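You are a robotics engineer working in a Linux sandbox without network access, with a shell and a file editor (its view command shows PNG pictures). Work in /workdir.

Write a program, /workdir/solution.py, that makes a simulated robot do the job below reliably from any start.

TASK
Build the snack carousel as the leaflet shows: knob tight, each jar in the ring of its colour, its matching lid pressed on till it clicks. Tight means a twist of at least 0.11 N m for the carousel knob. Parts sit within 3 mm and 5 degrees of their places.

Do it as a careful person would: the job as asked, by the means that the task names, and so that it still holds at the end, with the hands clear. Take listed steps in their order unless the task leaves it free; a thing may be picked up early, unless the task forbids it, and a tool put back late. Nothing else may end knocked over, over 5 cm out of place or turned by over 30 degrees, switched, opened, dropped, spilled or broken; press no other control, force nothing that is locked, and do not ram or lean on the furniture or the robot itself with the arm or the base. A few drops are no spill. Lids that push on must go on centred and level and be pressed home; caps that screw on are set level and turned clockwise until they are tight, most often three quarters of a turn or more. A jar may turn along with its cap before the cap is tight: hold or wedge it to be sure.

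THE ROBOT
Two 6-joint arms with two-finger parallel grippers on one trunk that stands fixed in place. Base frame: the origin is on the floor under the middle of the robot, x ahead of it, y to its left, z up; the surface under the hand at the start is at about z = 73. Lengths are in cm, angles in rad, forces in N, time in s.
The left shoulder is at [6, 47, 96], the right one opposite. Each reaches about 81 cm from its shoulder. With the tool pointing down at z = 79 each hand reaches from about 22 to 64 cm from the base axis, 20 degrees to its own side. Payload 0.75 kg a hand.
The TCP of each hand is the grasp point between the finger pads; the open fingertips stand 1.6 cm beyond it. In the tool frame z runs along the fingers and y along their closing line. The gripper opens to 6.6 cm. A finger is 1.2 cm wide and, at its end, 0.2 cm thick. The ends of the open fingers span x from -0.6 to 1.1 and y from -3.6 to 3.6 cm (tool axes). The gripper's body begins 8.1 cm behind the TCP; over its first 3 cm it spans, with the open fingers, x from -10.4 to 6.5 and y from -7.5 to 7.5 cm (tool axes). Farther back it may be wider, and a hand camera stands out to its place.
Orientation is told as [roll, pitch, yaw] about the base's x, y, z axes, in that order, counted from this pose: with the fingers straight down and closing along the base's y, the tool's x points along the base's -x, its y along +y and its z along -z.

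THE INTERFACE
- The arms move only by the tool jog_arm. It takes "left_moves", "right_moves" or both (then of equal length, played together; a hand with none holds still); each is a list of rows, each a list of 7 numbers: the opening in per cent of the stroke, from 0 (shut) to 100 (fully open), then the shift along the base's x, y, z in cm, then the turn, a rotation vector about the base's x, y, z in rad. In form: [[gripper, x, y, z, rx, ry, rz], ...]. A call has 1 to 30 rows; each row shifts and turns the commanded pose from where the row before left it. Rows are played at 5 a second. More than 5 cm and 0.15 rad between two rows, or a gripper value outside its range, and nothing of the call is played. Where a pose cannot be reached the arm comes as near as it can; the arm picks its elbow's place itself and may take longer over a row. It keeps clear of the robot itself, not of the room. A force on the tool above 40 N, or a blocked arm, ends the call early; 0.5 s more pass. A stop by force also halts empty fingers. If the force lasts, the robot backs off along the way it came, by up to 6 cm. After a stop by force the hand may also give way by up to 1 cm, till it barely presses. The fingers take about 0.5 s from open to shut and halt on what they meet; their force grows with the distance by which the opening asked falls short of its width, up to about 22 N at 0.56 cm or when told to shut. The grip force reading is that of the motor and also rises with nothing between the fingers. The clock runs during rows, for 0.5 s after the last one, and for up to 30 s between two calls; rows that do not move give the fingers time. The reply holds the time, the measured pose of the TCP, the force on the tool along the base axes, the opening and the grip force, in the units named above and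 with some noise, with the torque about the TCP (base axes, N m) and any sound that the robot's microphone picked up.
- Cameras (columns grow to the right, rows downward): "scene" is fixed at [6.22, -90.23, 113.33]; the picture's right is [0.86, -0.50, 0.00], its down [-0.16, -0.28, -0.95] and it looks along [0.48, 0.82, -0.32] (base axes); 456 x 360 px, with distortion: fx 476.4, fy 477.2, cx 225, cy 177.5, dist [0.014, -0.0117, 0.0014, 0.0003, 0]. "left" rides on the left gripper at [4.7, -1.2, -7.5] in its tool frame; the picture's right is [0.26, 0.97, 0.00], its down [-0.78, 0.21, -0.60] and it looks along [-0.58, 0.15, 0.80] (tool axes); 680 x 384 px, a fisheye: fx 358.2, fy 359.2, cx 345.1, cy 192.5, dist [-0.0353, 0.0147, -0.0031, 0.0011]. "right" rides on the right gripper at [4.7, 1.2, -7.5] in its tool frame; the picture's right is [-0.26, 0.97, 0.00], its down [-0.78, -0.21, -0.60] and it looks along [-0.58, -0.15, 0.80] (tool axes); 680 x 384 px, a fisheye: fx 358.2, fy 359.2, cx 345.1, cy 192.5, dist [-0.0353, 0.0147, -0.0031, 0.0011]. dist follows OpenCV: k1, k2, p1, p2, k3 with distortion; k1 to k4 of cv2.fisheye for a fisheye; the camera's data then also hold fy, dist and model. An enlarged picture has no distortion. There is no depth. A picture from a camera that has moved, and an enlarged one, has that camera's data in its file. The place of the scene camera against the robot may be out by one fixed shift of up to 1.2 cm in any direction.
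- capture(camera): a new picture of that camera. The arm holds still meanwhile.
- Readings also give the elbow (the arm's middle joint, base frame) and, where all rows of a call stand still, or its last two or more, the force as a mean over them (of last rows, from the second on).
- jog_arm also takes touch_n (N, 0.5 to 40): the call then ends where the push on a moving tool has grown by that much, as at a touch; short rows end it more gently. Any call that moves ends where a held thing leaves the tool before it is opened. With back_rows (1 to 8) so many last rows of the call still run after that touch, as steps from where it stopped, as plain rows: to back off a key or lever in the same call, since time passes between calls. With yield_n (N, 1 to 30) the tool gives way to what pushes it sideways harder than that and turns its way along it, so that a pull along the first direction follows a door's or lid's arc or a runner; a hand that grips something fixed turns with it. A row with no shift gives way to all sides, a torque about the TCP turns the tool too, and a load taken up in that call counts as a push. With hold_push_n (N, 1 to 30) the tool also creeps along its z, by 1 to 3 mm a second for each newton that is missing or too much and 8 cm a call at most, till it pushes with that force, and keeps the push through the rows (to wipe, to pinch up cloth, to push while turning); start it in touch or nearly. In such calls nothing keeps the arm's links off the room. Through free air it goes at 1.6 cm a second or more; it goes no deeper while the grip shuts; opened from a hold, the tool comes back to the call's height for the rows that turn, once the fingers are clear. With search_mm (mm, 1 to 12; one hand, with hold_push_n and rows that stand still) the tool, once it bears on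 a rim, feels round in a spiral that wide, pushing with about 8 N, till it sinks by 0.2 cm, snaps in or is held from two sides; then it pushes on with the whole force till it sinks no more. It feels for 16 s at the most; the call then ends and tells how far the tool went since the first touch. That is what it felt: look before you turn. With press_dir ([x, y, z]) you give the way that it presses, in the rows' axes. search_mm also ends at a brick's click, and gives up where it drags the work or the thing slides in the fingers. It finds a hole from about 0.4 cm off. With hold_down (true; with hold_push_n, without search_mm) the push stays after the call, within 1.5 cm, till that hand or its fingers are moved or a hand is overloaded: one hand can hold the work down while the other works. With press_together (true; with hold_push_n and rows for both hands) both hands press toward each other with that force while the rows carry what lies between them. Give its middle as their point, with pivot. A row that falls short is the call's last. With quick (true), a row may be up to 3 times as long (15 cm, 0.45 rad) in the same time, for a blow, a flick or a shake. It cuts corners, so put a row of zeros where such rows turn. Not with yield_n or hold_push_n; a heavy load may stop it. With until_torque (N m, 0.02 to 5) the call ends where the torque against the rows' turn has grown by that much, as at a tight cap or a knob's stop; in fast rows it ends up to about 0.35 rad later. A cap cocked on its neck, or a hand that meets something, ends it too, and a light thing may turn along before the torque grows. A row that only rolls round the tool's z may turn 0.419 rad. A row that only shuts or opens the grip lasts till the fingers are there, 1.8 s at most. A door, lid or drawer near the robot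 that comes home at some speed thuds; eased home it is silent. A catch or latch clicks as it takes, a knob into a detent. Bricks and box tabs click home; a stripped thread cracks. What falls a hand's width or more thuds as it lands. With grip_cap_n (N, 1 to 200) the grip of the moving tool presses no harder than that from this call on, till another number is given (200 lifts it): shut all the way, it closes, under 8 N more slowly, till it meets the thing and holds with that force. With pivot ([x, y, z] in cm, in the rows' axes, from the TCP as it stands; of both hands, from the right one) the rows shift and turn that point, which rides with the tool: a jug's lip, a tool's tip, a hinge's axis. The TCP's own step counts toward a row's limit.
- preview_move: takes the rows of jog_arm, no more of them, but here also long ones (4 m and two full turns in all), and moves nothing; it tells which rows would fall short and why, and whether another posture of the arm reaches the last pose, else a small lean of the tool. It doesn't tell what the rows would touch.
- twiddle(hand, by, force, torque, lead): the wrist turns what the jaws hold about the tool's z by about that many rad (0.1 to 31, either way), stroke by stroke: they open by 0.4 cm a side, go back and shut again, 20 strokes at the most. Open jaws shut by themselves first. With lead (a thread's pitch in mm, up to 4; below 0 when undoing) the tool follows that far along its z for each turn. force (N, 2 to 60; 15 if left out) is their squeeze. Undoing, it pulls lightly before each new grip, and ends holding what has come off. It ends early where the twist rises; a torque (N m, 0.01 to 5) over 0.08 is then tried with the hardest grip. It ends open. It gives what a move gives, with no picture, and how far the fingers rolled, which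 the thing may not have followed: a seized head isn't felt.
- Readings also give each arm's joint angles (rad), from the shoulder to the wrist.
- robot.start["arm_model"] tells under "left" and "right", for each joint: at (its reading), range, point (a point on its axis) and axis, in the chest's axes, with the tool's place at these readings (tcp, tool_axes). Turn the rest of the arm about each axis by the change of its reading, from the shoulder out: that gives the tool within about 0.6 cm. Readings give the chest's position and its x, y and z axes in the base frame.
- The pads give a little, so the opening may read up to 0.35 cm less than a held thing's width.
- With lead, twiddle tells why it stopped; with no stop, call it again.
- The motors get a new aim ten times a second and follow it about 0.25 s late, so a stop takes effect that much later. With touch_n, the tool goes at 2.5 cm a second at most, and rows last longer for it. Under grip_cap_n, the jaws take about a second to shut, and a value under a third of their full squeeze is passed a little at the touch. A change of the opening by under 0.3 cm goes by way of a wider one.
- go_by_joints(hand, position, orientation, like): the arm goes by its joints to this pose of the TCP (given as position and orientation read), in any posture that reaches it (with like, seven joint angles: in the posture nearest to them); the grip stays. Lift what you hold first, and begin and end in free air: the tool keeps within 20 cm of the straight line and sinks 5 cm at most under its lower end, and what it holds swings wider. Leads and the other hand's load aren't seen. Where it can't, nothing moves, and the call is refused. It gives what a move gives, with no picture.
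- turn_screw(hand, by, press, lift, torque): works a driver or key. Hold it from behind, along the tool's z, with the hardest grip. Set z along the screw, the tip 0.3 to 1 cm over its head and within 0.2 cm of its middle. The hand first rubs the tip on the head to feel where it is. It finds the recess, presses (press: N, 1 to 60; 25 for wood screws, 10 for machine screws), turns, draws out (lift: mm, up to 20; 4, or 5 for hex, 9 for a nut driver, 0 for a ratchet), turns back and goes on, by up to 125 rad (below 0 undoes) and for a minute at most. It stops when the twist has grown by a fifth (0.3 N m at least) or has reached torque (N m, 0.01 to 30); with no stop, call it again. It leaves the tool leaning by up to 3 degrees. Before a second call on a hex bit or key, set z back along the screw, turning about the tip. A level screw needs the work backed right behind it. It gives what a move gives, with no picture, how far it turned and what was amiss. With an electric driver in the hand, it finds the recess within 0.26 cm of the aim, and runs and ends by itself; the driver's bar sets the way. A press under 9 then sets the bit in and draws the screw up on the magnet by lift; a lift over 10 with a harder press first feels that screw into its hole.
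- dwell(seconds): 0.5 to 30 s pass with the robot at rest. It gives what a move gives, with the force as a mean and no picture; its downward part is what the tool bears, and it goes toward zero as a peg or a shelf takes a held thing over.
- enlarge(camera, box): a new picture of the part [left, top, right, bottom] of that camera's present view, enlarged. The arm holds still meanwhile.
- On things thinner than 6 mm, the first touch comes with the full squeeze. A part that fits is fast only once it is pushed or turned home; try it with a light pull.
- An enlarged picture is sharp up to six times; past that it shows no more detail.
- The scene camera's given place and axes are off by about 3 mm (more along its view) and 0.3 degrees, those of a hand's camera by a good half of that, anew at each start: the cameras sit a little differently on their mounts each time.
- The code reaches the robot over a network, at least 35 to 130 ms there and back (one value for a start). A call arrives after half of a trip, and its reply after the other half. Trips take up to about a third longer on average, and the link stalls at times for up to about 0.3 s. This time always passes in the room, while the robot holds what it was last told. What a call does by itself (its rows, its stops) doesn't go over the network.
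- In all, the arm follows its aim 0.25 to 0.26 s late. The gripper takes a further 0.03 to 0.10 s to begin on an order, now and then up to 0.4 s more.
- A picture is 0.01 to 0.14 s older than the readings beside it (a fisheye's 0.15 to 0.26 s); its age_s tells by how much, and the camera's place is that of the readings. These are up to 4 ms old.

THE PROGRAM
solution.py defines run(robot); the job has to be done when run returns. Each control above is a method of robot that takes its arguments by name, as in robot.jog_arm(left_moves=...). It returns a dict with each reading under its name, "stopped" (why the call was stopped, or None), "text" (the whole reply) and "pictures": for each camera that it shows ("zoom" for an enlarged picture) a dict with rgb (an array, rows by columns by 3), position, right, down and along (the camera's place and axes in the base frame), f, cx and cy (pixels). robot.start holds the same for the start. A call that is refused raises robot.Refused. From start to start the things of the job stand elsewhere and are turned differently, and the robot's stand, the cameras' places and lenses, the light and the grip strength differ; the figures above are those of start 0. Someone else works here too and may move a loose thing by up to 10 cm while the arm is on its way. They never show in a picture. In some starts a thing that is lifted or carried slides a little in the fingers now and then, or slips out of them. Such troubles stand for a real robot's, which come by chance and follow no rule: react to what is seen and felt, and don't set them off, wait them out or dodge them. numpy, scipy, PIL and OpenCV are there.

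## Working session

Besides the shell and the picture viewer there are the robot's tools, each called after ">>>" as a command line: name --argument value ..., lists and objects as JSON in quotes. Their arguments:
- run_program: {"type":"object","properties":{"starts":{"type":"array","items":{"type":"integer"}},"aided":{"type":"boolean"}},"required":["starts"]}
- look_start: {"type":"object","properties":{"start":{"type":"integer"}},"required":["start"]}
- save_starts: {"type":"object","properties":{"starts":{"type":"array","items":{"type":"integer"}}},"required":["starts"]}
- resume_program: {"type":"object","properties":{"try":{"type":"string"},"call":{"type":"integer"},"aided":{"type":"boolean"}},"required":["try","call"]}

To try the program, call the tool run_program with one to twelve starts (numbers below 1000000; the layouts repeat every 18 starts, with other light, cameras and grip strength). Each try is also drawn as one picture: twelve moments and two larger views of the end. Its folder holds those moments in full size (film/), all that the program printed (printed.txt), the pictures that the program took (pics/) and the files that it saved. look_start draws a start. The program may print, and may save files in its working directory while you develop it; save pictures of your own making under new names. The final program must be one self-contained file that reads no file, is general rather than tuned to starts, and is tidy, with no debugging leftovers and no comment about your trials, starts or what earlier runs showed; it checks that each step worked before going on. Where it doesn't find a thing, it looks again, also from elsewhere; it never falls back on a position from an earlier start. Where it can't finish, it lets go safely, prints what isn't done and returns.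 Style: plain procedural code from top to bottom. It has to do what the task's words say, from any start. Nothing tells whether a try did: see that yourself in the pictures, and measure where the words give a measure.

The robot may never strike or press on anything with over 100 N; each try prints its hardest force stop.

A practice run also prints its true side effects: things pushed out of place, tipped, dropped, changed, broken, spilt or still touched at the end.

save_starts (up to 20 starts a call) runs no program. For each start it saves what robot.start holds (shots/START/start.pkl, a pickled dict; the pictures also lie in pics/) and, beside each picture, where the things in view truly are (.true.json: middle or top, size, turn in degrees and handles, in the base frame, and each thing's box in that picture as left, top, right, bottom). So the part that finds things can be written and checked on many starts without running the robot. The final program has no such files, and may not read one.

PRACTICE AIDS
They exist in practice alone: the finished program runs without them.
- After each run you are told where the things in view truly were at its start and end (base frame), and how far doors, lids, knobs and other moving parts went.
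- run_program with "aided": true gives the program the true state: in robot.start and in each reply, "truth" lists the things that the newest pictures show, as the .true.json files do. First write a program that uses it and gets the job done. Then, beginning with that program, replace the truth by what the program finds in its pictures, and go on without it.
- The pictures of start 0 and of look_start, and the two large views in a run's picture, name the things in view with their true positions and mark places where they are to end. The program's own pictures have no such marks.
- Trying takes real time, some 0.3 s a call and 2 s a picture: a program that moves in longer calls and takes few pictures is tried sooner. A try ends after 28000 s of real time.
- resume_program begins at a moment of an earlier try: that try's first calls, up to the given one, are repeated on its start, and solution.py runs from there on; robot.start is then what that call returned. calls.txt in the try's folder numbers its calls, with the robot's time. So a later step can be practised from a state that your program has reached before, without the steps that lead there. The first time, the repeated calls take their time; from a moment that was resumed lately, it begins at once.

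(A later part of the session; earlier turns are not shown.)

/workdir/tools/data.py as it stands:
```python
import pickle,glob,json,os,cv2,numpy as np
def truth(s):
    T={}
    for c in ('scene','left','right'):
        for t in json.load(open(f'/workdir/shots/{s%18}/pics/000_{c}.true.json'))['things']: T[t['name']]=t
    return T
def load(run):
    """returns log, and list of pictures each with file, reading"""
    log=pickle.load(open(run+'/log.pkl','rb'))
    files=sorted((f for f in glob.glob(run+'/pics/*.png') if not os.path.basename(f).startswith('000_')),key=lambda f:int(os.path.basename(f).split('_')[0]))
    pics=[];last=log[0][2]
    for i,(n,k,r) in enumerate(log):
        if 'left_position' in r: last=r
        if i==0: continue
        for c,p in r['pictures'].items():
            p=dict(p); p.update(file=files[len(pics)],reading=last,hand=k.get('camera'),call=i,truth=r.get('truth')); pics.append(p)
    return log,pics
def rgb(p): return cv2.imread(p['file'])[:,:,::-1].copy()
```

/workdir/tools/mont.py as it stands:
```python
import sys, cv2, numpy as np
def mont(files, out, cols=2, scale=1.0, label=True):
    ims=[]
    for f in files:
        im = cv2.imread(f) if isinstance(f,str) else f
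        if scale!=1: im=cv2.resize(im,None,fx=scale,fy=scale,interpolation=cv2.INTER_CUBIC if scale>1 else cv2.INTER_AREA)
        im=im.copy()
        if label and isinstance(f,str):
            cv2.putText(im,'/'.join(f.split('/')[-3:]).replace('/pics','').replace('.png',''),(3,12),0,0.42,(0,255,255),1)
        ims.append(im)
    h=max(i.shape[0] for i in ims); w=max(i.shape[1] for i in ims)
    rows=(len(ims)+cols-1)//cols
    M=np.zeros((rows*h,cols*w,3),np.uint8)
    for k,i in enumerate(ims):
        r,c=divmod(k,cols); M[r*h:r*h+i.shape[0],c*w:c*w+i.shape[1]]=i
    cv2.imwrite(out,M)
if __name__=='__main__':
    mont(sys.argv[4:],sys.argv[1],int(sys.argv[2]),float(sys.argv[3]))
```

```bash
cd /workdir && cat tools/vis.py tools/truepose.py tools/errfit.py
```

```text
import numpy as np, cv2
from kin import rot, rotvec
def unit(v): return v/np.linalg.norm(v,axis=-1,keepdims=True)
def orth(M):
    U,_,V=np.linalg.svd(M); return U@V
def make_pic(p,rgb):
    im=np.sqrt(rgb.astype(np.float32)/255)
    return dict(p=np.array(p['position'],float),R=orth(np.array([p['right'],p['down'],p['along']]).T),f=np.array([p['f'],p.get('fy',p['f'])]),c=np.array([p['cx'],p['cy']]),
        k=np.array(p['dist']) if p.get('model')=='fisheye' else None,im=cv2.GaussianBlur(im,(0,0),0.7),rgb=rgb)
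def project(pic,X):
    c=(X-pic['p'])@pic['R']
    if pic['k'] is None: return c[...,:2]/np.maximum(c[...,2:],1e-3)*pic['f']+pic['c']
    rho=np.hypot(c[...,0],c[...,1])+1e-9; t=np.arctan2(rho,c[...,2]); t2=t*t; k=pic['k']
    return c[...,:2]*(t*(1+t2*(k[0]+t2*(k[1]+t2*(k[2]+t2*k[3]))))/rho)[...,None]*pic['f']+pic['c']
def sample(im,uv):
    uv=uv.astype(np.float32); sh=uv.shape[:-1]
    uv=uv.reshape(len(uv),-1,2)
    return cv2.remap(im,uv[...,0],uv[...,1],cv2.INTER_LINEAR,borderMode=cv2.BORDER_REPLICATE).reshape(sh+im.shape[2:])
COL=['red','yellow','green','blue','purple']
# drum: x,y,r,r_in,h0,h1
DIM=dict(tt=.35,rc=6.95,ro=3.05,ri=2.8,hr=1.3,rh=1.4,hb=.8,br=8.5,tr=10.4,lr=2.9,jr=2.7)
def drums(kind,D=DIM):
    if kind=='base': return [(0,0,D['br'],0,0,D['hb']),(0,0,.5,0,1.9,12.65),(0,0,.38,0,12.65,14.15)]
    if kind=='bearing': return [(0,0,2.4,.55,0,.9)]
    if kind=='column': return [(0,0,1.18,0,0,5.95)]
    if kind=='knob': return [(0,0,1.15,0,0,1.75),(0,0,1.65,0,1.75,2.5),(0,0,1.28,0,2.9,3.05)]
    if kind=='lid': return [(0,0,D['lr'],0,0,1.17),(0,0,.89,0,1.3,2.55)]
    if kind=='jar': return [(0,0,D['jr'],0,0,2.55),(0,0,D['jr'],0,5.5,5.9),(0,0,2.3,-1,2.55,6.6)]
    if kind=='turntable':
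        return [(0,0,D['tr'],0,0,D['tt']),(0,0,D['rh'],0,D['tt'],3.9)]+[(D['rc']*np.cos(a),D['rc']*np.sin(a),D['ro'],D['ri'],D['tt'],D['hr']) for a in np.arange(5)*2*np.pi/5]
def outline(th,pic,D=DIM,gap=5):
    e=(pic['p']-th['p'])@th['R']; P=[];T=[];K=[]
    for j,(x,y,r,ri,h0,h1) in enumerate(drums(th['kind'],D)):
        if ri<0: continue
        d=e[:2]-[x,y]; b=np.arctan2(d[1],d[0]); w=np.arccos(min(1,r/np.hypot(*d)))
        sc=pic['f'][0]/np.linalg.norm(e-[x,y,h1])/gap
        for k,(rr,h,a0,a1) in enumerate([(r,h1,b,b+2*np.pi),(r,h0,b-w,b+w)]+([(ri,h0,b+2,b+2*np.pi-2),(ri,h1,b-1.2,b+1.2)] if ri>0 else [])):
            n=int(np.clip((a1-a0)*rr*sc,2,120)); a=a0+(a1-a0)*(np.arange(n)+.5)/n
            P.append(np.c_[x+rr*np.cos(a),y+rr*np.sin(a),np.full(n,h)]);T.append(np.c_[-np.sin(a),np.cos(a),0*a]);K+=[(j,k)]*n
        if w>0:
            n=int(np.clip((h1-h0)*sc*.7,0,40))
            for a in (b-w,b+w):
                P.append(np.c_[np.full(n,x+r*np.cos(a)),np.full(n,y+r*np.sin(a)),h0+(h1-h0)*(np.arange(n)+.5)/max(n,1)]);T.append(np.tile([0,0,1.],(n,1)));K+=[(j,4)]*n
    return np.vstack(P)@th['R'].T+th['p'],np.vstack(T)@th['R'].T,np.array(K)
def hidden(X,eye,things):
    hid=np.zeros(len(X),bool)
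    for th in things:
        P=(X-th['p'])@th['R']; V=unit((eye-th['p'])@th['R']-P); vz=np.where(np.abs(V[:,2])<1e-6,1e-6,V[:,2])
        a=V[:,0]**2+V[:,1]**2+1e-12
        for x,y,r,ri,h0,h1 in drums(th['kind']):
            t0=(h0+.02-P[:,2])/vz;t1=(h1-.02-P[:,2])/vz
            lo=np.maximum(np.minimum(t0,t1),0);hi=np.maximum(t0,t1)
            q=P[:,:2]-[x,y]; m=-(q*V[:,:2]).sum(1)/a; d2=(q*q).sum(1)-m*m*a
            def run(r):
                s=np.sqrt(np.maximum(r*r-d2,0)/a); return np.maximum(np.minimum(hi,m+s)-np.maximum(lo,m-s),0)
            hid|=run(r-.03)-(run(ri+.03) if ri>0 else 0)>.01
    return hid
def edges(pic,X,T,reach):
    uv=project(pic,X); t=unit(project(pic,X+.01*T)-uv); n=np.c_[-t[:,1],t[:,0]]
    H,W=pic['im'].shape[:2]
    s=np.arange(-reach-1,reach+1.01,.5)
    ok=(uv>3).all(1)&(uv<[W-4,H-4]).all(1)&(sample(pic['free'],uv)>.5)
    prof=sum(sample(pic['im'],uv[:,None]+s[None,:,None]*n[:,None]+k*t[:,None]) for k in(-1.3,0,1.3))/3
    g=np.linalg.norm(prof[:,2:]-prof[:,:-2],axis=2); s=s[1:-1]
    peak=np.zeros_like(g); peak[:,1:-1]=g[:,1:-1]*((g[:,1:-1]>=g[:,:-2])&(g[:,1:-1]>g[:,2:]))
    i=np.argmax(np.sqrt(peak)*np.exp(-(s/reach)**2*1.5),1); r=np.arange(len(X)); ok&=peak[r,i]>.012
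    i=np.clip(i,1,len(s)-2)
    a,b,c=g[r,i-1],g[r,i],g[r,i+1]
    off=s[i]+.25*(a-c)/np.minimum(a-2*b+c,-1e-9)
    G=np.stack([((project(pic,X+.01*e)-uv)*n).sum(1)*100 for e in np.eye(3)],1)
    return ok,off,b,G,uv,n
import sys; sys.path.insert(0,'/workdir/tools')
from data import *; from kin import *; from vis import *
from mont import mont
def things_of(T):
    out=[]
    for n,t in T.items():
        kind=[k for k in('base','bearing','turntable','column','knob','lid','jar','board') if k in n][0]
        if kind=='board': continue
        out.append(dict(kind=kind,name=n,p=np.array(t['centre'][:2]+[t['foot_top_z'][0]]),R=rot([0,0,np.radians(t['yaw']-90)])))
    return out
def board_pts(T):
    c=np.array(T['carousel board']['centre'][:2]+[73.9]); P=[];D=[]
    for s in(-1,1):
        for y in np.arange(-37,38,1.): P.append(c+[s*17,y,0]);D.append([0,1,0])
        for x in np.arange(-16,17,1.): P.append(c+[x,s*38,0]);D.append([1,0,0])
    return np.array(P),np.array(D,float),c
def free_mask(rgb):
    f=rgb.astype(np.float32); dark=((f.max(2)<75)&(f[...,0]<1.3*f[...,1]+3)).astype(np.uint8)
    dark=cv2.morphologyEx(dark,cv2.MORPH_OPEN,np.ones((5,5)))
    return 1-cv2.dilate(dark,np.ones((13,13))).astype(np.float32)
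def scene_pts(pic,things,T):
    O=[outline(t,pic) for t in things]
    X=np.vstack([o[0] for o in O]);D=np.vstack([o[1] for o in O]);K=np.vstack([np.c_[np.full(len(o[0]),i),o[2]] for i,o in enumerate(O)])
    B,BD,c=board_pts(T); outw=(B-c)*(1-BD); far=((pic['p']-B)*outw).sum(1)<0
    X=np.vstack([X,B[far]]);D=np.vstack([D,BD[far]]);K=np.vstack([K,np.full((far.sum(),3),-1)])
    v=~hidden(X,pic['p'],things)&(((X-pic['p'])@pic['R'])[:,2]>0)
    return X[v],D[v],K[v]
def coarse(pic,things,T,span=.12):
    X,D,K=scene_pts(pic,things,T)
    uv=project(pic,X);v=(uv>-30).all(1)&(uv<[710,414]).all(1); X=X[v][::2];D=D[v][::2]
    im=cv2.GaussianBlur(pic['im'],(0,0),2.5); gx=cv2.Sobel(im,-1,1,0);gy=cv2.Sobel(im,-1,0,1)
    S=np.dstack([(gx*gx).sum(2),(gx*gy).sum(2),(gy*gy).sum(2)])*pic['free'][...,None]
    best=None;R0=pic['R']
    t=unit(project(pic,X+.01*D)-project(pic,X)); N=np.c_[t[:,1]**2,-2*t[:,0]*t[:,1],t[:,0]**2]
    for c in (-.05,-.025,0,.025,.05):
      for a in np.arange(-span,span,.012):
        for b in np.arange(-span,span,.012):
            pic['R']=R0@rot([a,b,c]); uv=project(pic,X); ins=(uv>0).all(1)&(uv<[679,383]).all(1)
            sc=(np.minimum(np.sqrt(np.abs((sample(S,uv)*N).sum(1))),.2)*ins).sum()
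            if best is None or sc>best[0]: best=(sc,pic['R'])
    pic['R']=best[1]
def refine(pic,things,T,reaches=(10,8,6,4,4,3,2,2)):
    for reach in reaches:
        X,D,K=scene_pts(pic,things,T)
        ok,off,b,G,uv,n=edges(pic,X,D,reach)
        J=-np.c_[G,np.cross(X-pic['p'],G)][ok]; o=off[ok]; d=np.zeros(6)
        for it in range(5):
            w=np.minimum(b[ok]/.06,1)/(1+((o-J@d)/(reach*.25))**2)
            H=(J.T*w)@J; d=np.linalg.solve(H+np.diag([10,10,10,1e3,1e3,1e3]),(J.T*w)@o)
        pic['p']=pic['p']+d[:3];pic['R']=rot(d[3:])@pic['R']
    return dict(X=X[ok],K=K[ok],tgt=(uv+n*off[:,None])[ok],n=n[ok],b=b[ok],res=o-J@d,H=H)
def draw(pic,X,sc=2):
    im=cv2.resize(pic['rgb'][:,:,::-1],None,fx=sc,fy=sc,interpolation=cv2.INTER_CUBIC)
    for u in project(pic,X): cv2.circle(im,tuple(np.clip(np.round((u+.5)*sc-.5),-9,9999).astype(int)),0 if sc==1 else 1,(255,0,255),-1)
    return im
if __name__=='__main__':
  for s in map(int,sys.argv[1:]):
    log,pics=load(f'runs/006_start{s}');T=truth(s);things=things_of(T);out=[]
    for i,p in enumerate(pics):
        if i%43>=38: continue
        pic=make_pic(p,rgb(p)); pic['free']=free_mask(pic['rgb']); p0,R0=pic['p'],pic['R']
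        try:
            coarse(pic,things,T); r=refine(pic,things,T)
        except Exception as e: print(i,e); continue
        out.append(dict(i=i,meta=p,p0=p0,R0=R0,p=pic['p'],R=pic['R'],fit=r))
    pickle.dump(out,open(f'tmp/true{s}.pkl','wb'))
import sys; sys.path.insert(0,'/workdir/tools')
from truepose import *
np.set_printoptions(precision=2,suppress=True,linewidth=220)
def sets(SS=(0,10,13)):
  for s in SS:
    O=pickle.load(open(f'tmp/true{s}.pkl','rb')); log,_=load(f'runs/006_start{s}')
    for h in('right','left'):
      m=model(log[0][2],h);D=[]
      for o in O:
        r=o['meta']['reading']
        if o['meta']['hand']!=h or np.median(np.abs(o['fit']['res']))>.55 or len(o['fit']['res'])<300 or 'out of reach' in r['text']: continue
        dR=o['R']@o['R0'].T;tcp=np.array(r[h+'_position']);q=np.array(r[h+'_joint angles'])[IDX]
        p,R,J=fk(m,q)
        D.append(dict(q=q,p=p,R=R,J=J,ep=o['p']+dR@(tcp-o['p0'])-tcp,er=rotvec(dR),tq=J.T@np.r_[0,0,-1,np.cross(R@[-1.,0,-12],[0,0,-1])],i=o['i'],m=m,o=o))
      yield s,h,D
def rfit(A,y,c):
    A=np.vstack(A);y=np.concatenate(y);w=np.ones(len(y))
    for i in range(20):
        x=np.linalg.solve((A.T*w)@A+1e-6*np.eye(A.shape[1]),(A.T*w)@y);r=y-A@x;w=1/(1+(r/c)**2)
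    return x,r.reshape(-1,3)
mad=lambda r:np.median(np.abs(r))*1.48
if __name__=='__main__':
  for s,h,D in sets():
    D=[d for d in D if d['i']%43<28]
    er=[np.degrees(d['er']) for d in D];ep=[d['ep'] for d in D]
    print(s,h,len(D))
    for n,f in dict(off=lambda d:d['J'][3:],off_sag=lambda d:np.c_[d['J'][3:],(d['J'][3:]*d['tq']/10)[:,1:5]],off_tool=lambda d:np.c_[d['J'][3:],d['R'][:,:2]],off_gain=lambda d:np.c_[d['J'][3:],d['J'][3:]*d['q']]).items():
        x,r=rfit([f(d) for d in D],er,.2);print('  rot',n,mad(r).round(3),x)
    for n,f in dict(off=lambda d:d['J'][:3]/57.3,off_shift=lambda d:np.c_[d['J'][:3]/57.3,np.eye(3)],shift_tool=lambda d:np.c_[np.eye(3),d['R']],off_shift_tool=lambda d:np.c_[d['J'][:3]/57.3,np.eye(3),d['R']]).items():
        x,r=rfit([f(d) for d in D],ep,.1);print('  pos',n,mad(r).round(3),x)
```

View /workdir/start0/pics/000_scene.png

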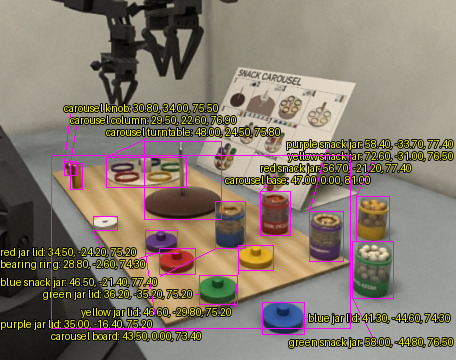

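```bash
cd /workdir && cat tools/colstat.py tools/mont.py && python3 -c "
import pickle,json
s=pickle.load(open('shots/0/start.pkl','rb'))
print({k:v for k,v in s.items() if k not in('pictures','text')})
print({k:{a:b for a,b in p.items() if a!='rgb'} for k,p in s['pictures'].items()})
"; python3 -c "
import json
for t in json.load(open('/workdir/shots/0/pics/000_scene.true.json'))['things']: print(t)
" | head -8; ls runs/006_start0/pics | head -5; python3 tools/mont.py tmp/a.png 3 0.9 $(ls runs/006_start10/pics/*.png | sed -n '4p;8p;12p;16p;20p;50p;54p;58p;62p')
```

```text
import sys; sys.path.insert(0,'/workdir/tools')
from truepose import *
import vis
vis.DIM.update(tt=.42,rc=7.0,ro=3.07,ri=2.79,rh=1.38)
def rays(pic):
    v,u=np.mgrid[:384,:680]; xy=(np.dstack([u,v])-pic['c'])/pic['f']; d=np.linalg.norm(xy,axis=2)+1e-9; t=d.copy(); k=pic['k']
    for i in range(6): t2=t*t; t=d/(1+t2*(k[0]+t2*(k[1]+t2*(k[2]+t2*k[3]))))
    return np.dstack([xy*(np.sin(t)/d)[...,None],np.cos(t)]).reshape(-1,3)@pic['R'].T
def hit(th,eye,V):
    P=(eye-th['p'])@th['R'];V=V@th['R'];a=V[:,0]**2+V[:,1]**2+1e-12;out=[]
    for x,y,r,ri,h0,h1 in drums(th['kind']):
        t0=(h0-P[2])/V[:,2];t1=(h1-P[2])/V[:,2];q=P[:2]-[x,y];m=-(V[:,:2]@q)/a;d2=q@q-m*m*a
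        s=np.sqrt(np.maximum(r*r-d2,0)/a);lo=np.maximum(np.minimum(t0,t1),m-s);hi=np.minimum(np.maximum(t0,t1),m+s)
        si=np.sqrt(np.maximum(max(ri,0)**2-d2,0)/a);lo=np.where(abs(lo-m)<si,m+si,lo)
        out.append(np.where((lo<hi)&(lo>0),lo,1e9))
    return out
out=[]
for s in map(int,sys.argv[1:]):
    st=pickle.load(open(f'shots/{s}/start.pkl','rb'));T=truth(s);things=things_of(T)
    for h in('left','right'):
        p=st['pictures'][h];pic=make_pic(p,p['rgb']);pic['free']=free_mask(p['rgb'])
        coarse(pic,things,T);r=refine(pic,things,T)
        if np.median(abs(r['res']))>.55: print('skip',s,h);continue
        V=rays(pic);D=[];N=[]
        for th in things:
            hs=hit(th,pic['p'],V);D+=hs;N+=[(th['name'] if T[th['name']]['tilt']==0 else 'x',j) for j in range(len(hs))]
        t=(73.9-pic['p'][2])/V[:,2];X=pic['p']+t[:,None]*V;c=np.abs(X[:,:2]-T['carousel board']['centre'][:2])
        D+=[np.where((c<[16,37]).all(1)&(t>0),t,1e9),np.where((c[:,1]>40)&(c[:,1]<50)&(c[:,0]<17)&(t>0),t+3,1e9),np.full(len(t),1e8)];N+=[('board',0),('table',0),('x',0)]
        L=np.argmin(D,0).reshape(384,680);d={}
        for k,n in enumerate(N):
            m=cv2.erode((L==k).astype(np.uint8),np.ones((3,3)))*(pic['free']>.5)>0
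            if m.sum()>20 and n[0]!='x': c=p['rgb'][m];d[n]=c[np.random.permutation(len(c))[:400]]
        out.append((s,h,d))
pickle.dump(out,open(f'tmp/col{sys.argv[1]}.pkl','wb'))
import sys, cv2, numpy as np
def mont(files, out, cols=2, scale=1.0, label=True):
    ims=[]
    for f in files:
        im = cv2.imread(f) if isinstance(f,str) else f
        if scale!=1: im=cv2.resize(im,None,fx=scale,fy=scale,interpolation=cv2.INTER_CUBIC if scale>1 else cv2.INTER_AREA)
        im=im.copy()
        if label and isinstance(f,str):
            cv2.putText(im,'/'.join(f.split('/')[-3:]).replace('/pics','').replace('.png',''),(3,12),0,0.42,(0,255,255),1)
        ims.append(im)
    h=max(i.shape[0] for i in ims); w=max(i.shape[1] for i in ims)
    rows=(len(ims)+cols-1)//cols
    M=np.zeros((rows*h,cols*w,3),np.uint8)
    for k,i in enumerate(ims):
        r,c=divmod(k,cols); M[r*h:r*h+i.shape[0],c*w:c*w+i.shape[1]]=i
    cv2.imwrite(out,M)
if __name__=='__main__':
    mont(sys.argv[4:],sys.argv[1],int(sys.argv[2]),float(sys.argv[3]))
{'stopped': None, 'time_s': 0.0, 'left_position': [38.75, 15.38, 95.09], 'left_orientation': [0.016, 0.016, -0.003], 'left_ft_force': [0.0, 0.4, 0.2], 'left_moment': [0.01, 0.01, 0.0], 'left_opening': 6.6, 'left_gripper_force': 0.0, 'left_joint angles': [0.768, 0.38, 0.0, 1.41, 0.0, 1.372, 0.764], 'left_elbow': [18.0, 35.38, 121.58], 'right_position': [35.93, -21.32, 106.08], 'right_orientation': [-0.012, 0.014, 0.005], 'right_ft_force': [-0.2, 0.1, 1.0], 'right_moment': [-0.01, 0.01, 0.01], 'right_opening': 6.6, 'right_gripper_force': 0.1, 'right_joint angles': [0.709, 0.131, 0.0, 1.403, 0.0, 1.627, 0.703], 'right_elbow': [13.49, -40.6, 125.01], 'chest position': [-0.01, -0.02, 96.01], 'chest axes': [[1.0, 0.0, 0.0], [0.0, 1.0, 0.0], [0.0, 0.0,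 1.0]], 'arm_model': {'left': {'at': [0.76777, 0.38118, 0.0, 1.4104, 0.00035, 1.37218, 0.76376], 'range': [[-3.05433, 3.05433], [-1.81514, 1.22173], [0.0, 0.0], [0.03491, 3.10669], [-3.05433, 3.05433], [-1.8326, 2.19911], [-3.05433, 3.05433]], 'point': [[6.0, 47.0, -4.8], [6.0, 47.0, 0.0], [6.0, 47.0, 0.0], [18.01, 35.41, 25.63], [32.05, 21.86, 21.25], [39.07, 15.08, 19.06], [38.9, 15.24, 8.59]], 'axis': [[0.0, 0.0, -1.0], [0.6945, 0.7195, 0.0], [0.0, 0.0, 0.0], [0.6945, 0.7195, 0.0], [-0.702, 0.6776, 0.2191], [0.6944, 0.7195, -0.0003], [0.0162, -0.0152, 0.9998]], 'slides': [False, False, False, False, False, False, False], 'tcp': [38.75, 15.38, -0.91], 'tool_axes': [[-0.9999, 0.0031, 0.0154], [0.0033, 0.9999, 0.0151], [-0.0154, 0.0152, -0.9998]]}, 'right': {'at': [0.70843, 0.1316, 0.0, 1.4029, 0.00052, 1.62647, 0.70267], 'range': [[-3.05433, 3.05433], [-1.81514, 1.22173], [0.0, 0.0], [0.03491, 3.10669], [-3.05433, 3.05433], [-1.8326, 2.19911], [-3.05433, 3.05433]], 'point': [[6.0, -47.0, -4.81], [6.0, -47.0, 0.0], [6.0, -47.0, 0.0], [13.47, -40.6, 28.96], [28.65, -27.59, 29.68], [36.24, -21.09, 30.05], [36.08, -21.22, 19.57]], 'axis': [[0.0, 0.0, 1.0], [-0.6506, 0.7594, 0.0], [0.0, 0.0, 0.0], [-0.6506, 0.7594, 0.0], [0.7589, 0.6502, 0.0363], [-0.6506, 0.7594, 0.0006], [-0.0151, -0.0122, -0.9998]], 'slides': [False, False, False, False, False, False, False], 'tcp': [35.95, -21.33, 10.08], 'tool_axes': [[-0.9999, -0.0048, 0.0144], [-0.005, 0.9999, -0.0121], [-0.0144, -0.0122, -0.9998]]}}}
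{'scene': {'position': array([  6.22, -90.23, 113.33]), 'right': array([ 0.8649, -0.5019,  0.    ]), 'down': array([-0.1609, -0.2773, -0.9472]), 'along': array([ 0.4754,  0.8193, -0.3205]), 'f': 476.4, 'cx': 225.0, 'cy': 177.5, 'fy': 477.2, 'dist': array([ 0.014 , -0.0117,  0.0014,  0.0003,  0.    ]), 'model': 'radial', 'age_s': 0.037}, 'right': {'position': array([ 31.2 , -20.04, 113.69]), 'right': array([ 0.25  ,  0.9681, -0.0159]), 'down': array([ 0.7854, -0.1932,  0.5881]), 'along': array([ 0.5662, -0.1595, -0.8087]), 'f': 358.2, 'cx': 345.1, 'cy': 192.5, 'fy': 359.2, 'dist': array([-0.0353,  0.0147, -0.0031,  0.0011]), 'model': 'fisheye', 'age_s': 0.221}, 'left': {'position': array([ 34.12,  14.01, 102.69]), 'right': array([-0.2539,  0.967 ,  0.0183]), 'down': array([0.7852, 0.195 , 0.5877]), 'along': array([ 0.5648,  0.1636, -0.8088]), 'f': 358.2, 'cx': 345.1, 'cy': 192.5, 'fy': 359.2, 'dist': array([-0.0353,  0.0147, -0.0031,  0.0011]), 'model': 'fisheye', 'age_s': 0.21}}
{'name': 'carousel base', 'centre': [47.0, 0.0, 81.0], 'size': [17.0, 17.0, 14.2], 'yaw': -90.0, 'tilt': 0, 'foot_top_z': [73.9, 88.1], 'box': [144, 141, 221, 219]}
{'name': 'bearing ring', 'centre': [28.8, -2.6, 74.3], 'size': [4.8, 4.8, 0.9], 'yaw': 178.0, 'tilt': 0, 'foot_top_z': [73.9, 74.8], 'box': [93, 216, 117, 230]}
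{'name': 'carousel turntable', 'centre': [48.0, 24.5, 75.8], 'size': [20.8, 20.8, 3.9], 'yaw': -65.0, 'tilt': 0, 'foot_top_z': [73.9, 77.8], 'box': [106, 157, 186, 187]}
{'name': 'carousel column', 'centre': [29.5, 22.6, 76.9], 'size': [2.4, 2.3, 6.0], 'yaw': 38.0, 'tilt': 0, 'foot_top_z': [73.9, 79.8], 'box': [70, 163, 82, 189]}
{'name': 'red snack jar', 'centre': [56.7, -21.2, 77.4], 'size': [5.4, 5.4, 7.0], 'yaw': -23.0, 'tilt': 0, 'foot_top_z': [73.9, 80.9], 'box': [260, 191, 290, 235]}
{'name': 'yellow snack jar', 'centre': [72.6, -31.0, 76.5], 'size': [5.4, 5.4, 7.0], 'yaw': 151.0, 'tilt': 0, 'foot_top_z': [73.0, 80.0], 'box': [356, 196, 389, 241]}
{'name': 'green snack jar', 'centre': [58.0, -44.8, 76.5], 'size': [5.4, 5.4, 7.0], 'yaw': -94.0, 'tilt': 0, 'foot_top_z': [73.0, 80.0], 'box': [352, 241, 393, 298]}
{'name': 'blue snack jar', 'centre': [46.5, -21.4, 77.4], 'size': [5.4, 5.4, 7.0], 'yaw': 105.0, 'tilt': 0, 'foot_top_z': [73.9, 80.9], 'box': [215, 201, 245, 248]}
000_left.json
000_left.png
000_right.json
000_right.png
000_scene.json
```

View /workdir/tmp/a.png

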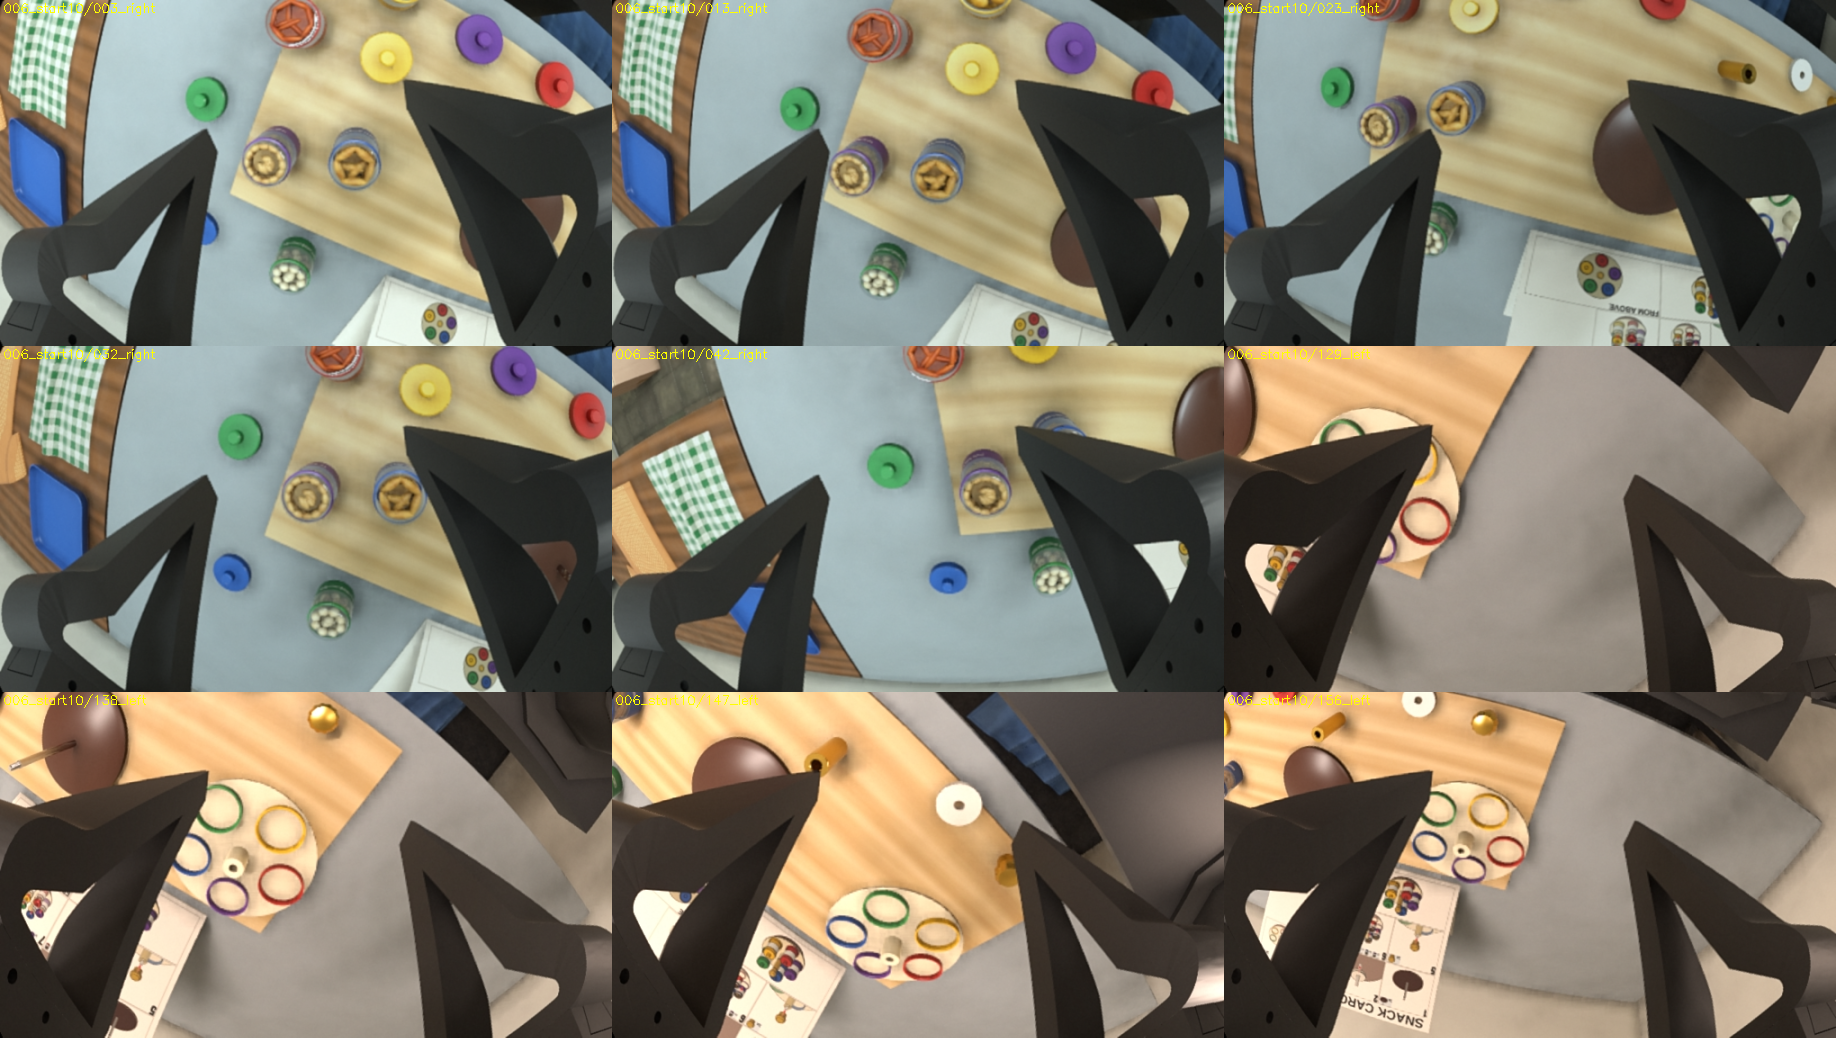

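```bash
cd /workdir && cat > src/02_geometry.py <<'EOF'
# ---------------------------------------------------------------- geometry
# A pose is a 4 x 4 matrix. All helpers also take stacks of poses.

def unit(v):
    return v / (np.linalg.norm(v, axis=-1, keepdims=True) + 1e-12)


def turn(vector):
    vector = np.array(vector, float)
    return Rotation.from_rotvec(vector.reshape(-1, 3)).as_matrix().reshape(vector.shape + (3,))


def turn_vector(axes):
    return Rotation.from_matrix(axes.reshape(-1, 3, 3)).as_rotvec().reshape(axes.shape[:-1])


def make_pose(place=(0, 0, 0), axes=np.eye(3)):
    place = np.asarray(place, float)
    pose = np.zeros(np.broadcast_shapes(place.shape[:-1], axes.shape[:-2]) + (4, 4))
    pose[..., :3, :3], pose[..., :3, 3], pose[..., 3, 3] = axes, place, 1
    return pose


def spun(angle):
    return make_pose(axes=turn(np.multiply.outer(angle, UP)))


def raised(height):
    return make_pose(np.multiply.outer(height, UP))


def nudge(pose, step):
    """Shifts the pose by step[:3] and turns it by step[3:] about its own origin."""
    return make_pose(pose[..., :3, 3] + step[..., :3], turn(step[..., 3:]) @ pose[..., :3, :3])


def step_between(first, second):
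    """The step that nudges the first pose into the second."""
    axes = second[..., :3, :3] @ np.swapaxes(first[..., :3, :3], -1, -2)
    return np.concatenate([second[..., :3, 3] - first[..., :3, 3], turn_vector(axes)], -1)


def carry(pose, points):
    return points @ np.swapaxes(pose[..., :3, :3], -1, -2) + pose[..., None, :3, 3]


def tilt_of(pose):
    return np.arccos(np.clip(pose[..., 2, 2], -1, 1))


def heading(vector):
    return np.arctan2(vector[..., 1], vector[..., 0])


def wrap(angle):
    return (angle + np.pi) % (2 * np.pi) - np.pi


def grid(*ranges):
    return np.stack(np.meshgrid(*ranges, indexing="ij"), -1).reshape(-1, len(ranges))


# -------------------------------------------------------------- kinematics

def links(arm, joints):
    """Elbow, wrist and tool pose at these joint angles."""
    q = np.moveaxis(np.asarray(joints), -1, 0)[..., None]
    waist = turn(arm.sign * q[0] * UP)
    elbow = arm.shoulder + waist @ turn(q[1] * LEFT) @ UPPER_ARM
    forearm = waist @ turn((q[1] + q[2] - np.pi / 2) * LEFT)
    wrist = elbow + FOREARM * forearm[..., 0]
    hand = forearm @ turn(arm.sign * q[3] * AHEAD) @ turn(q[4] * LEFT) @ turn(arm.sign * q[5] * AHEAD)
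    return elbow, wrist, make_pose(wrist + HAND_LENGTH * hand[..., 0], hand @ TOOL_IN_HAND)


def joints_for(arm, pose):
    """Joint angles (elbow up, wrist bent down) for a tool pose; nan where it is out of reach."""
    wrist = pose[..., :3, 3] - HAND_LENGTH * pose[..., :3, 2] - arm.shoulder
    span, upper = np.linalg.norm(wrist, axis=-1), np.linalg.norm(UPPER_ARM)
    rise = np.arcsin(wrist[..., 2] / span)
    at_shoulder = np.arccos(np.clip((span ** 2 + upper ** 2 - FOREARM ** 2) / (2 * span * upper), -1, 1))
    at_wrist = np.arccos(np.clip((span ** 2 + FOREARM ** 2 - upper ** 2) / (2 * span * FOREARM), -1, 1))
    shoulder = np.arctan2(UPPER_ARM[2], UPPER_ARM[0]) - rise - at_shoulder
    pitch = at_wrist - rise
    forearm = turn(np.multiply.outer(heading(wrist), UP)) @ turn(np.multiply.outer(pitch, LEFT))
    hand = np.swapaxes(forearm, -1, -2) @ pose[..., :3, :3] @ TOOL_IN_HAND.T
    joints = np.stack([arm.sign * heading(wrist), shoulder, pitch - shoulder + np.pi / 2,
                       arm.sign * np.arctan2(hand[..., 1, 0], -hand[..., 2, 0]),
                       np.arccos(np.clip(hand[..., 0, 0], -1, 1)),
                       arm.sign * np.arctan2(hand[..., 0, 1], hand[..., 0, 2])], -1)
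    return np.where((span < upper + FOREARM)[..., None], joints, np.nan)


EOF
cat > tmp/t1.py <<'EOF'
import sys; sys.path.insert(0,'/workdir/tools')
import numpy as np,cv2,pickle
from scipy.spatial.transform import Rotation
AHEAD,LEFT,UP=np.eye(3)
UPPER_ARM=np.array([5.955,0,30]);FOREARM=30;HAND_LENGTH=19.98
TOOL_IN_HAND=np.array([[0,0,1.],[0,1,0],[-1,0,0]])
exec(open('src/02_geometry.py').read())
from types import SimpleNamespace as Record
from data import *
np.set_printoptions(precision=3,suppress=True,linewidth=200)
for s in (0,10,13):
  log,pics=load(f'runs/006_start{s}')
  for h,sg in(('left',-1),('right',1)):
    arm=Record(sign=sg,shoulder=np.array([6,-47*sg,96.]));E=[];C=[];B=[]
    for p in pics:
        if p['hand']!=h: continue
        r=p['reading'];q=np.array(r[h+'_joint angles'])[[0,1,3,4,5,6]]
        T=make_pose(r[h+'_position'],Rotation.from_euler('xyz',r[h+'_orientation']).as_matrix()@np.diag([-1.,1,-1]))
        E.append(np.r_[step_between(T,links(arm,q)[2]),joints_for(arm,T)-q])
        cam=make_pose(p['position'],np.array([p['right'],p['down'],p['along']]).T)
        C.append(step_between(np.eye(4),np.linalg.inv(T)@cam))
        im=rgb(p);hsv=cv2.cvtColor(im.astype(np.float32)/255,cv2.COLOR_RGB2HSV);m=(hsv[...,0]>18)&(hsv[...,0]<58)&(hsv[...,1]>.22)&(hsv[...,1]<.55)&(hsv[...,2]>.45)
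        B.append(np.median(im[m],0))
    print(s,h,np.nanmedian(E,0),np.nanmedian(np.abs(E),0));print('  cam',np.median(C,0),np.std(C,0));print('  board',np.min(B,0),np.median(B,0),np.max(B,0))
print([r['right_opening'] for n,k,r in log if 'right_opening' in r][-100:])
EOF
python3 tmp/t1.py
```

```text
0 left [-0.004  0.007 -0.009 -0.     0.001 -0.001  0.    -0.    -0.    -0.     0.     0.001] [0.018 0.02  0.021 0.001 0.001 0.001 0.001 0.001 0.001 0.001 0.001 0.001]
  cam [ 4.739 -1.256 -7.535 -0.544 -0.418  1.263] [0.028 0.019 0.03  0.001 0.001 0.001]
  board [188. 159. 117.] [228. 194. 143.] [249. 214. 158.]
0 right [-0.007  0.005 -0.006  0.     0.001  0.001  0.    -0.001  0.    -0.    -0.     0.001] [0.018 0.015 0.022 0.001 0.001 0.001 0.001 0.001 0.001 0.001 0.001 0.001]
  cam [ 4.816  1.231 -7.562 -0.448 -0.582  1.758] [0.021 0.033 0.035 0.001 0.001 0.001]
  board [129.  92.  65.] [214. 176. 130.] [235. 195. 146.]
10 left [ 0.003 -0.004 -0.008 -0.     0.    -0.001  0.    -0.     0.    -0.    -0.     0.001] [0.016 0.02  0.025 0.001 0.001 0.001 0.001 0.001 0.001 0.001 0.001 0.001]
  cam [ 4.685 -1.275 -7.54  -0.544 -0.417  1.265] [0.022 0.016 0.015 0.001 0.001 0.001]
  board [156. 139. 119.] [245. 194. 138.] [255. 220. 157.]
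10 right [-0.01   0.003  0.001 -0.     0.001  0.001 -0.    -0.     0.    -0.    -0.     0.001] [0.014 0.012 0.016 0.001 0.001 0.001 0.    0.    0.001 0.001 0.001 0.001]
  cam [ 4.665  1.124 -7.554 -0.449 -0.581  1.76 ] [0.04  0.028 0.029 0.001 0.001 0.001]
  board [134. 102.  71.] [191. 174. 126.] [209. 190. 138.]
13 left [-0.001 -0.005  0.01   0.001  0.001 -0.001 -0.    -0.     0.     0.    -0.001  0.   ] [0.023 0.014 0.015 0.001 0.001 0.001 0.    0.001 0.001 0.001 0.001 0.001]
  cam [ 4.703 -1.291 -7.556 -0.544 -0.419  1.264] [0.032 0.022 0.02  0.001 0.001 0.001]
  board [nan nan nan] [nan nan nan] [nan nan nan]
13 right [-0.015  0.009 -0.009  0.     0.001  0.001 -0.    -0.     0.    -0.    -0.001  0.001] [0.028 0.017 0.024 0.    0.001 0.001 0.    0.001 0.001 0.001 0.001 0.001]
  cam [ 4.796  1.143 -7.591 -0.448 -0.583  1.759] [0.037 0.029 0.026 0.001 0.001 0.001]
  board [122.  89.  62.] [210. 173. 122.] [235. 194. 137.]
[6.6, 6.6, 6.6, 6.6, 6.6, 6.6, 6.6, 6.6, 6.6, 6.6, 6.6, 6.6, 6.6, 6.6, 6.6, 6.6, 6.6, 6.6, 6.6, 6.6, 6.6, 6.6, 6.6, 6.6, 6.6, 6.6, 6.6, 6.6, 6.6, 6.6, 6.6, 6.6, 6.6, 6.6, 6.6, 6.6, 6.6, 6.6, 4.99, 3.3, 1.69, 0.0, 6.6, 6.6, 6.6, 6.6, 6.6, 6.6, 6.6, 6.6, 6.6, 6.6, 6.6, 6.6, 6.6, 6.6, 6.6, 6.6, 6.6, 6.6, 6.6, 6.6, 6.6, 6.6, 6.6, 6.6, 6.6, 6.6, 6.6, 6.6, 6.6, 6.6, 6.6, 6.6, 6.6, 6.6, 6.6, 6.6, 6.6, 6.6, 6.6, 6.6, 6.6, 6.6, 6.6, 6.6, 6.6, 6.6, 6.6, 6.6, 6.6, 6.6, 6.6, 6.6, 6.6, 6.6, 6.6, 6.6, 6.6, 6.6]
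numpy/_core/fromnumeric.py:3860: RuntimeWarning: Mean of empty slice.
  return _methods._mean(a, axis=axis, dtype=dtype,
numpy/_core/_methods.py:136: RuntimeWarning: invalid value encountered in divide
  ret = um.true_divide(
```

```bash
cd /workdir && python3 tools/mont.py tmp/a.png 6 0.45 $(ls runs/006_start13/pics/*left.png | sed -n '1~2p' | head -12) $(for s in 1 2 3 4 5 6 7 8 9 11 12 14; do echo shots/$s/pics/000_left.png shots/$s/pics/000_right.png; done)
```

```text
(no output)
```

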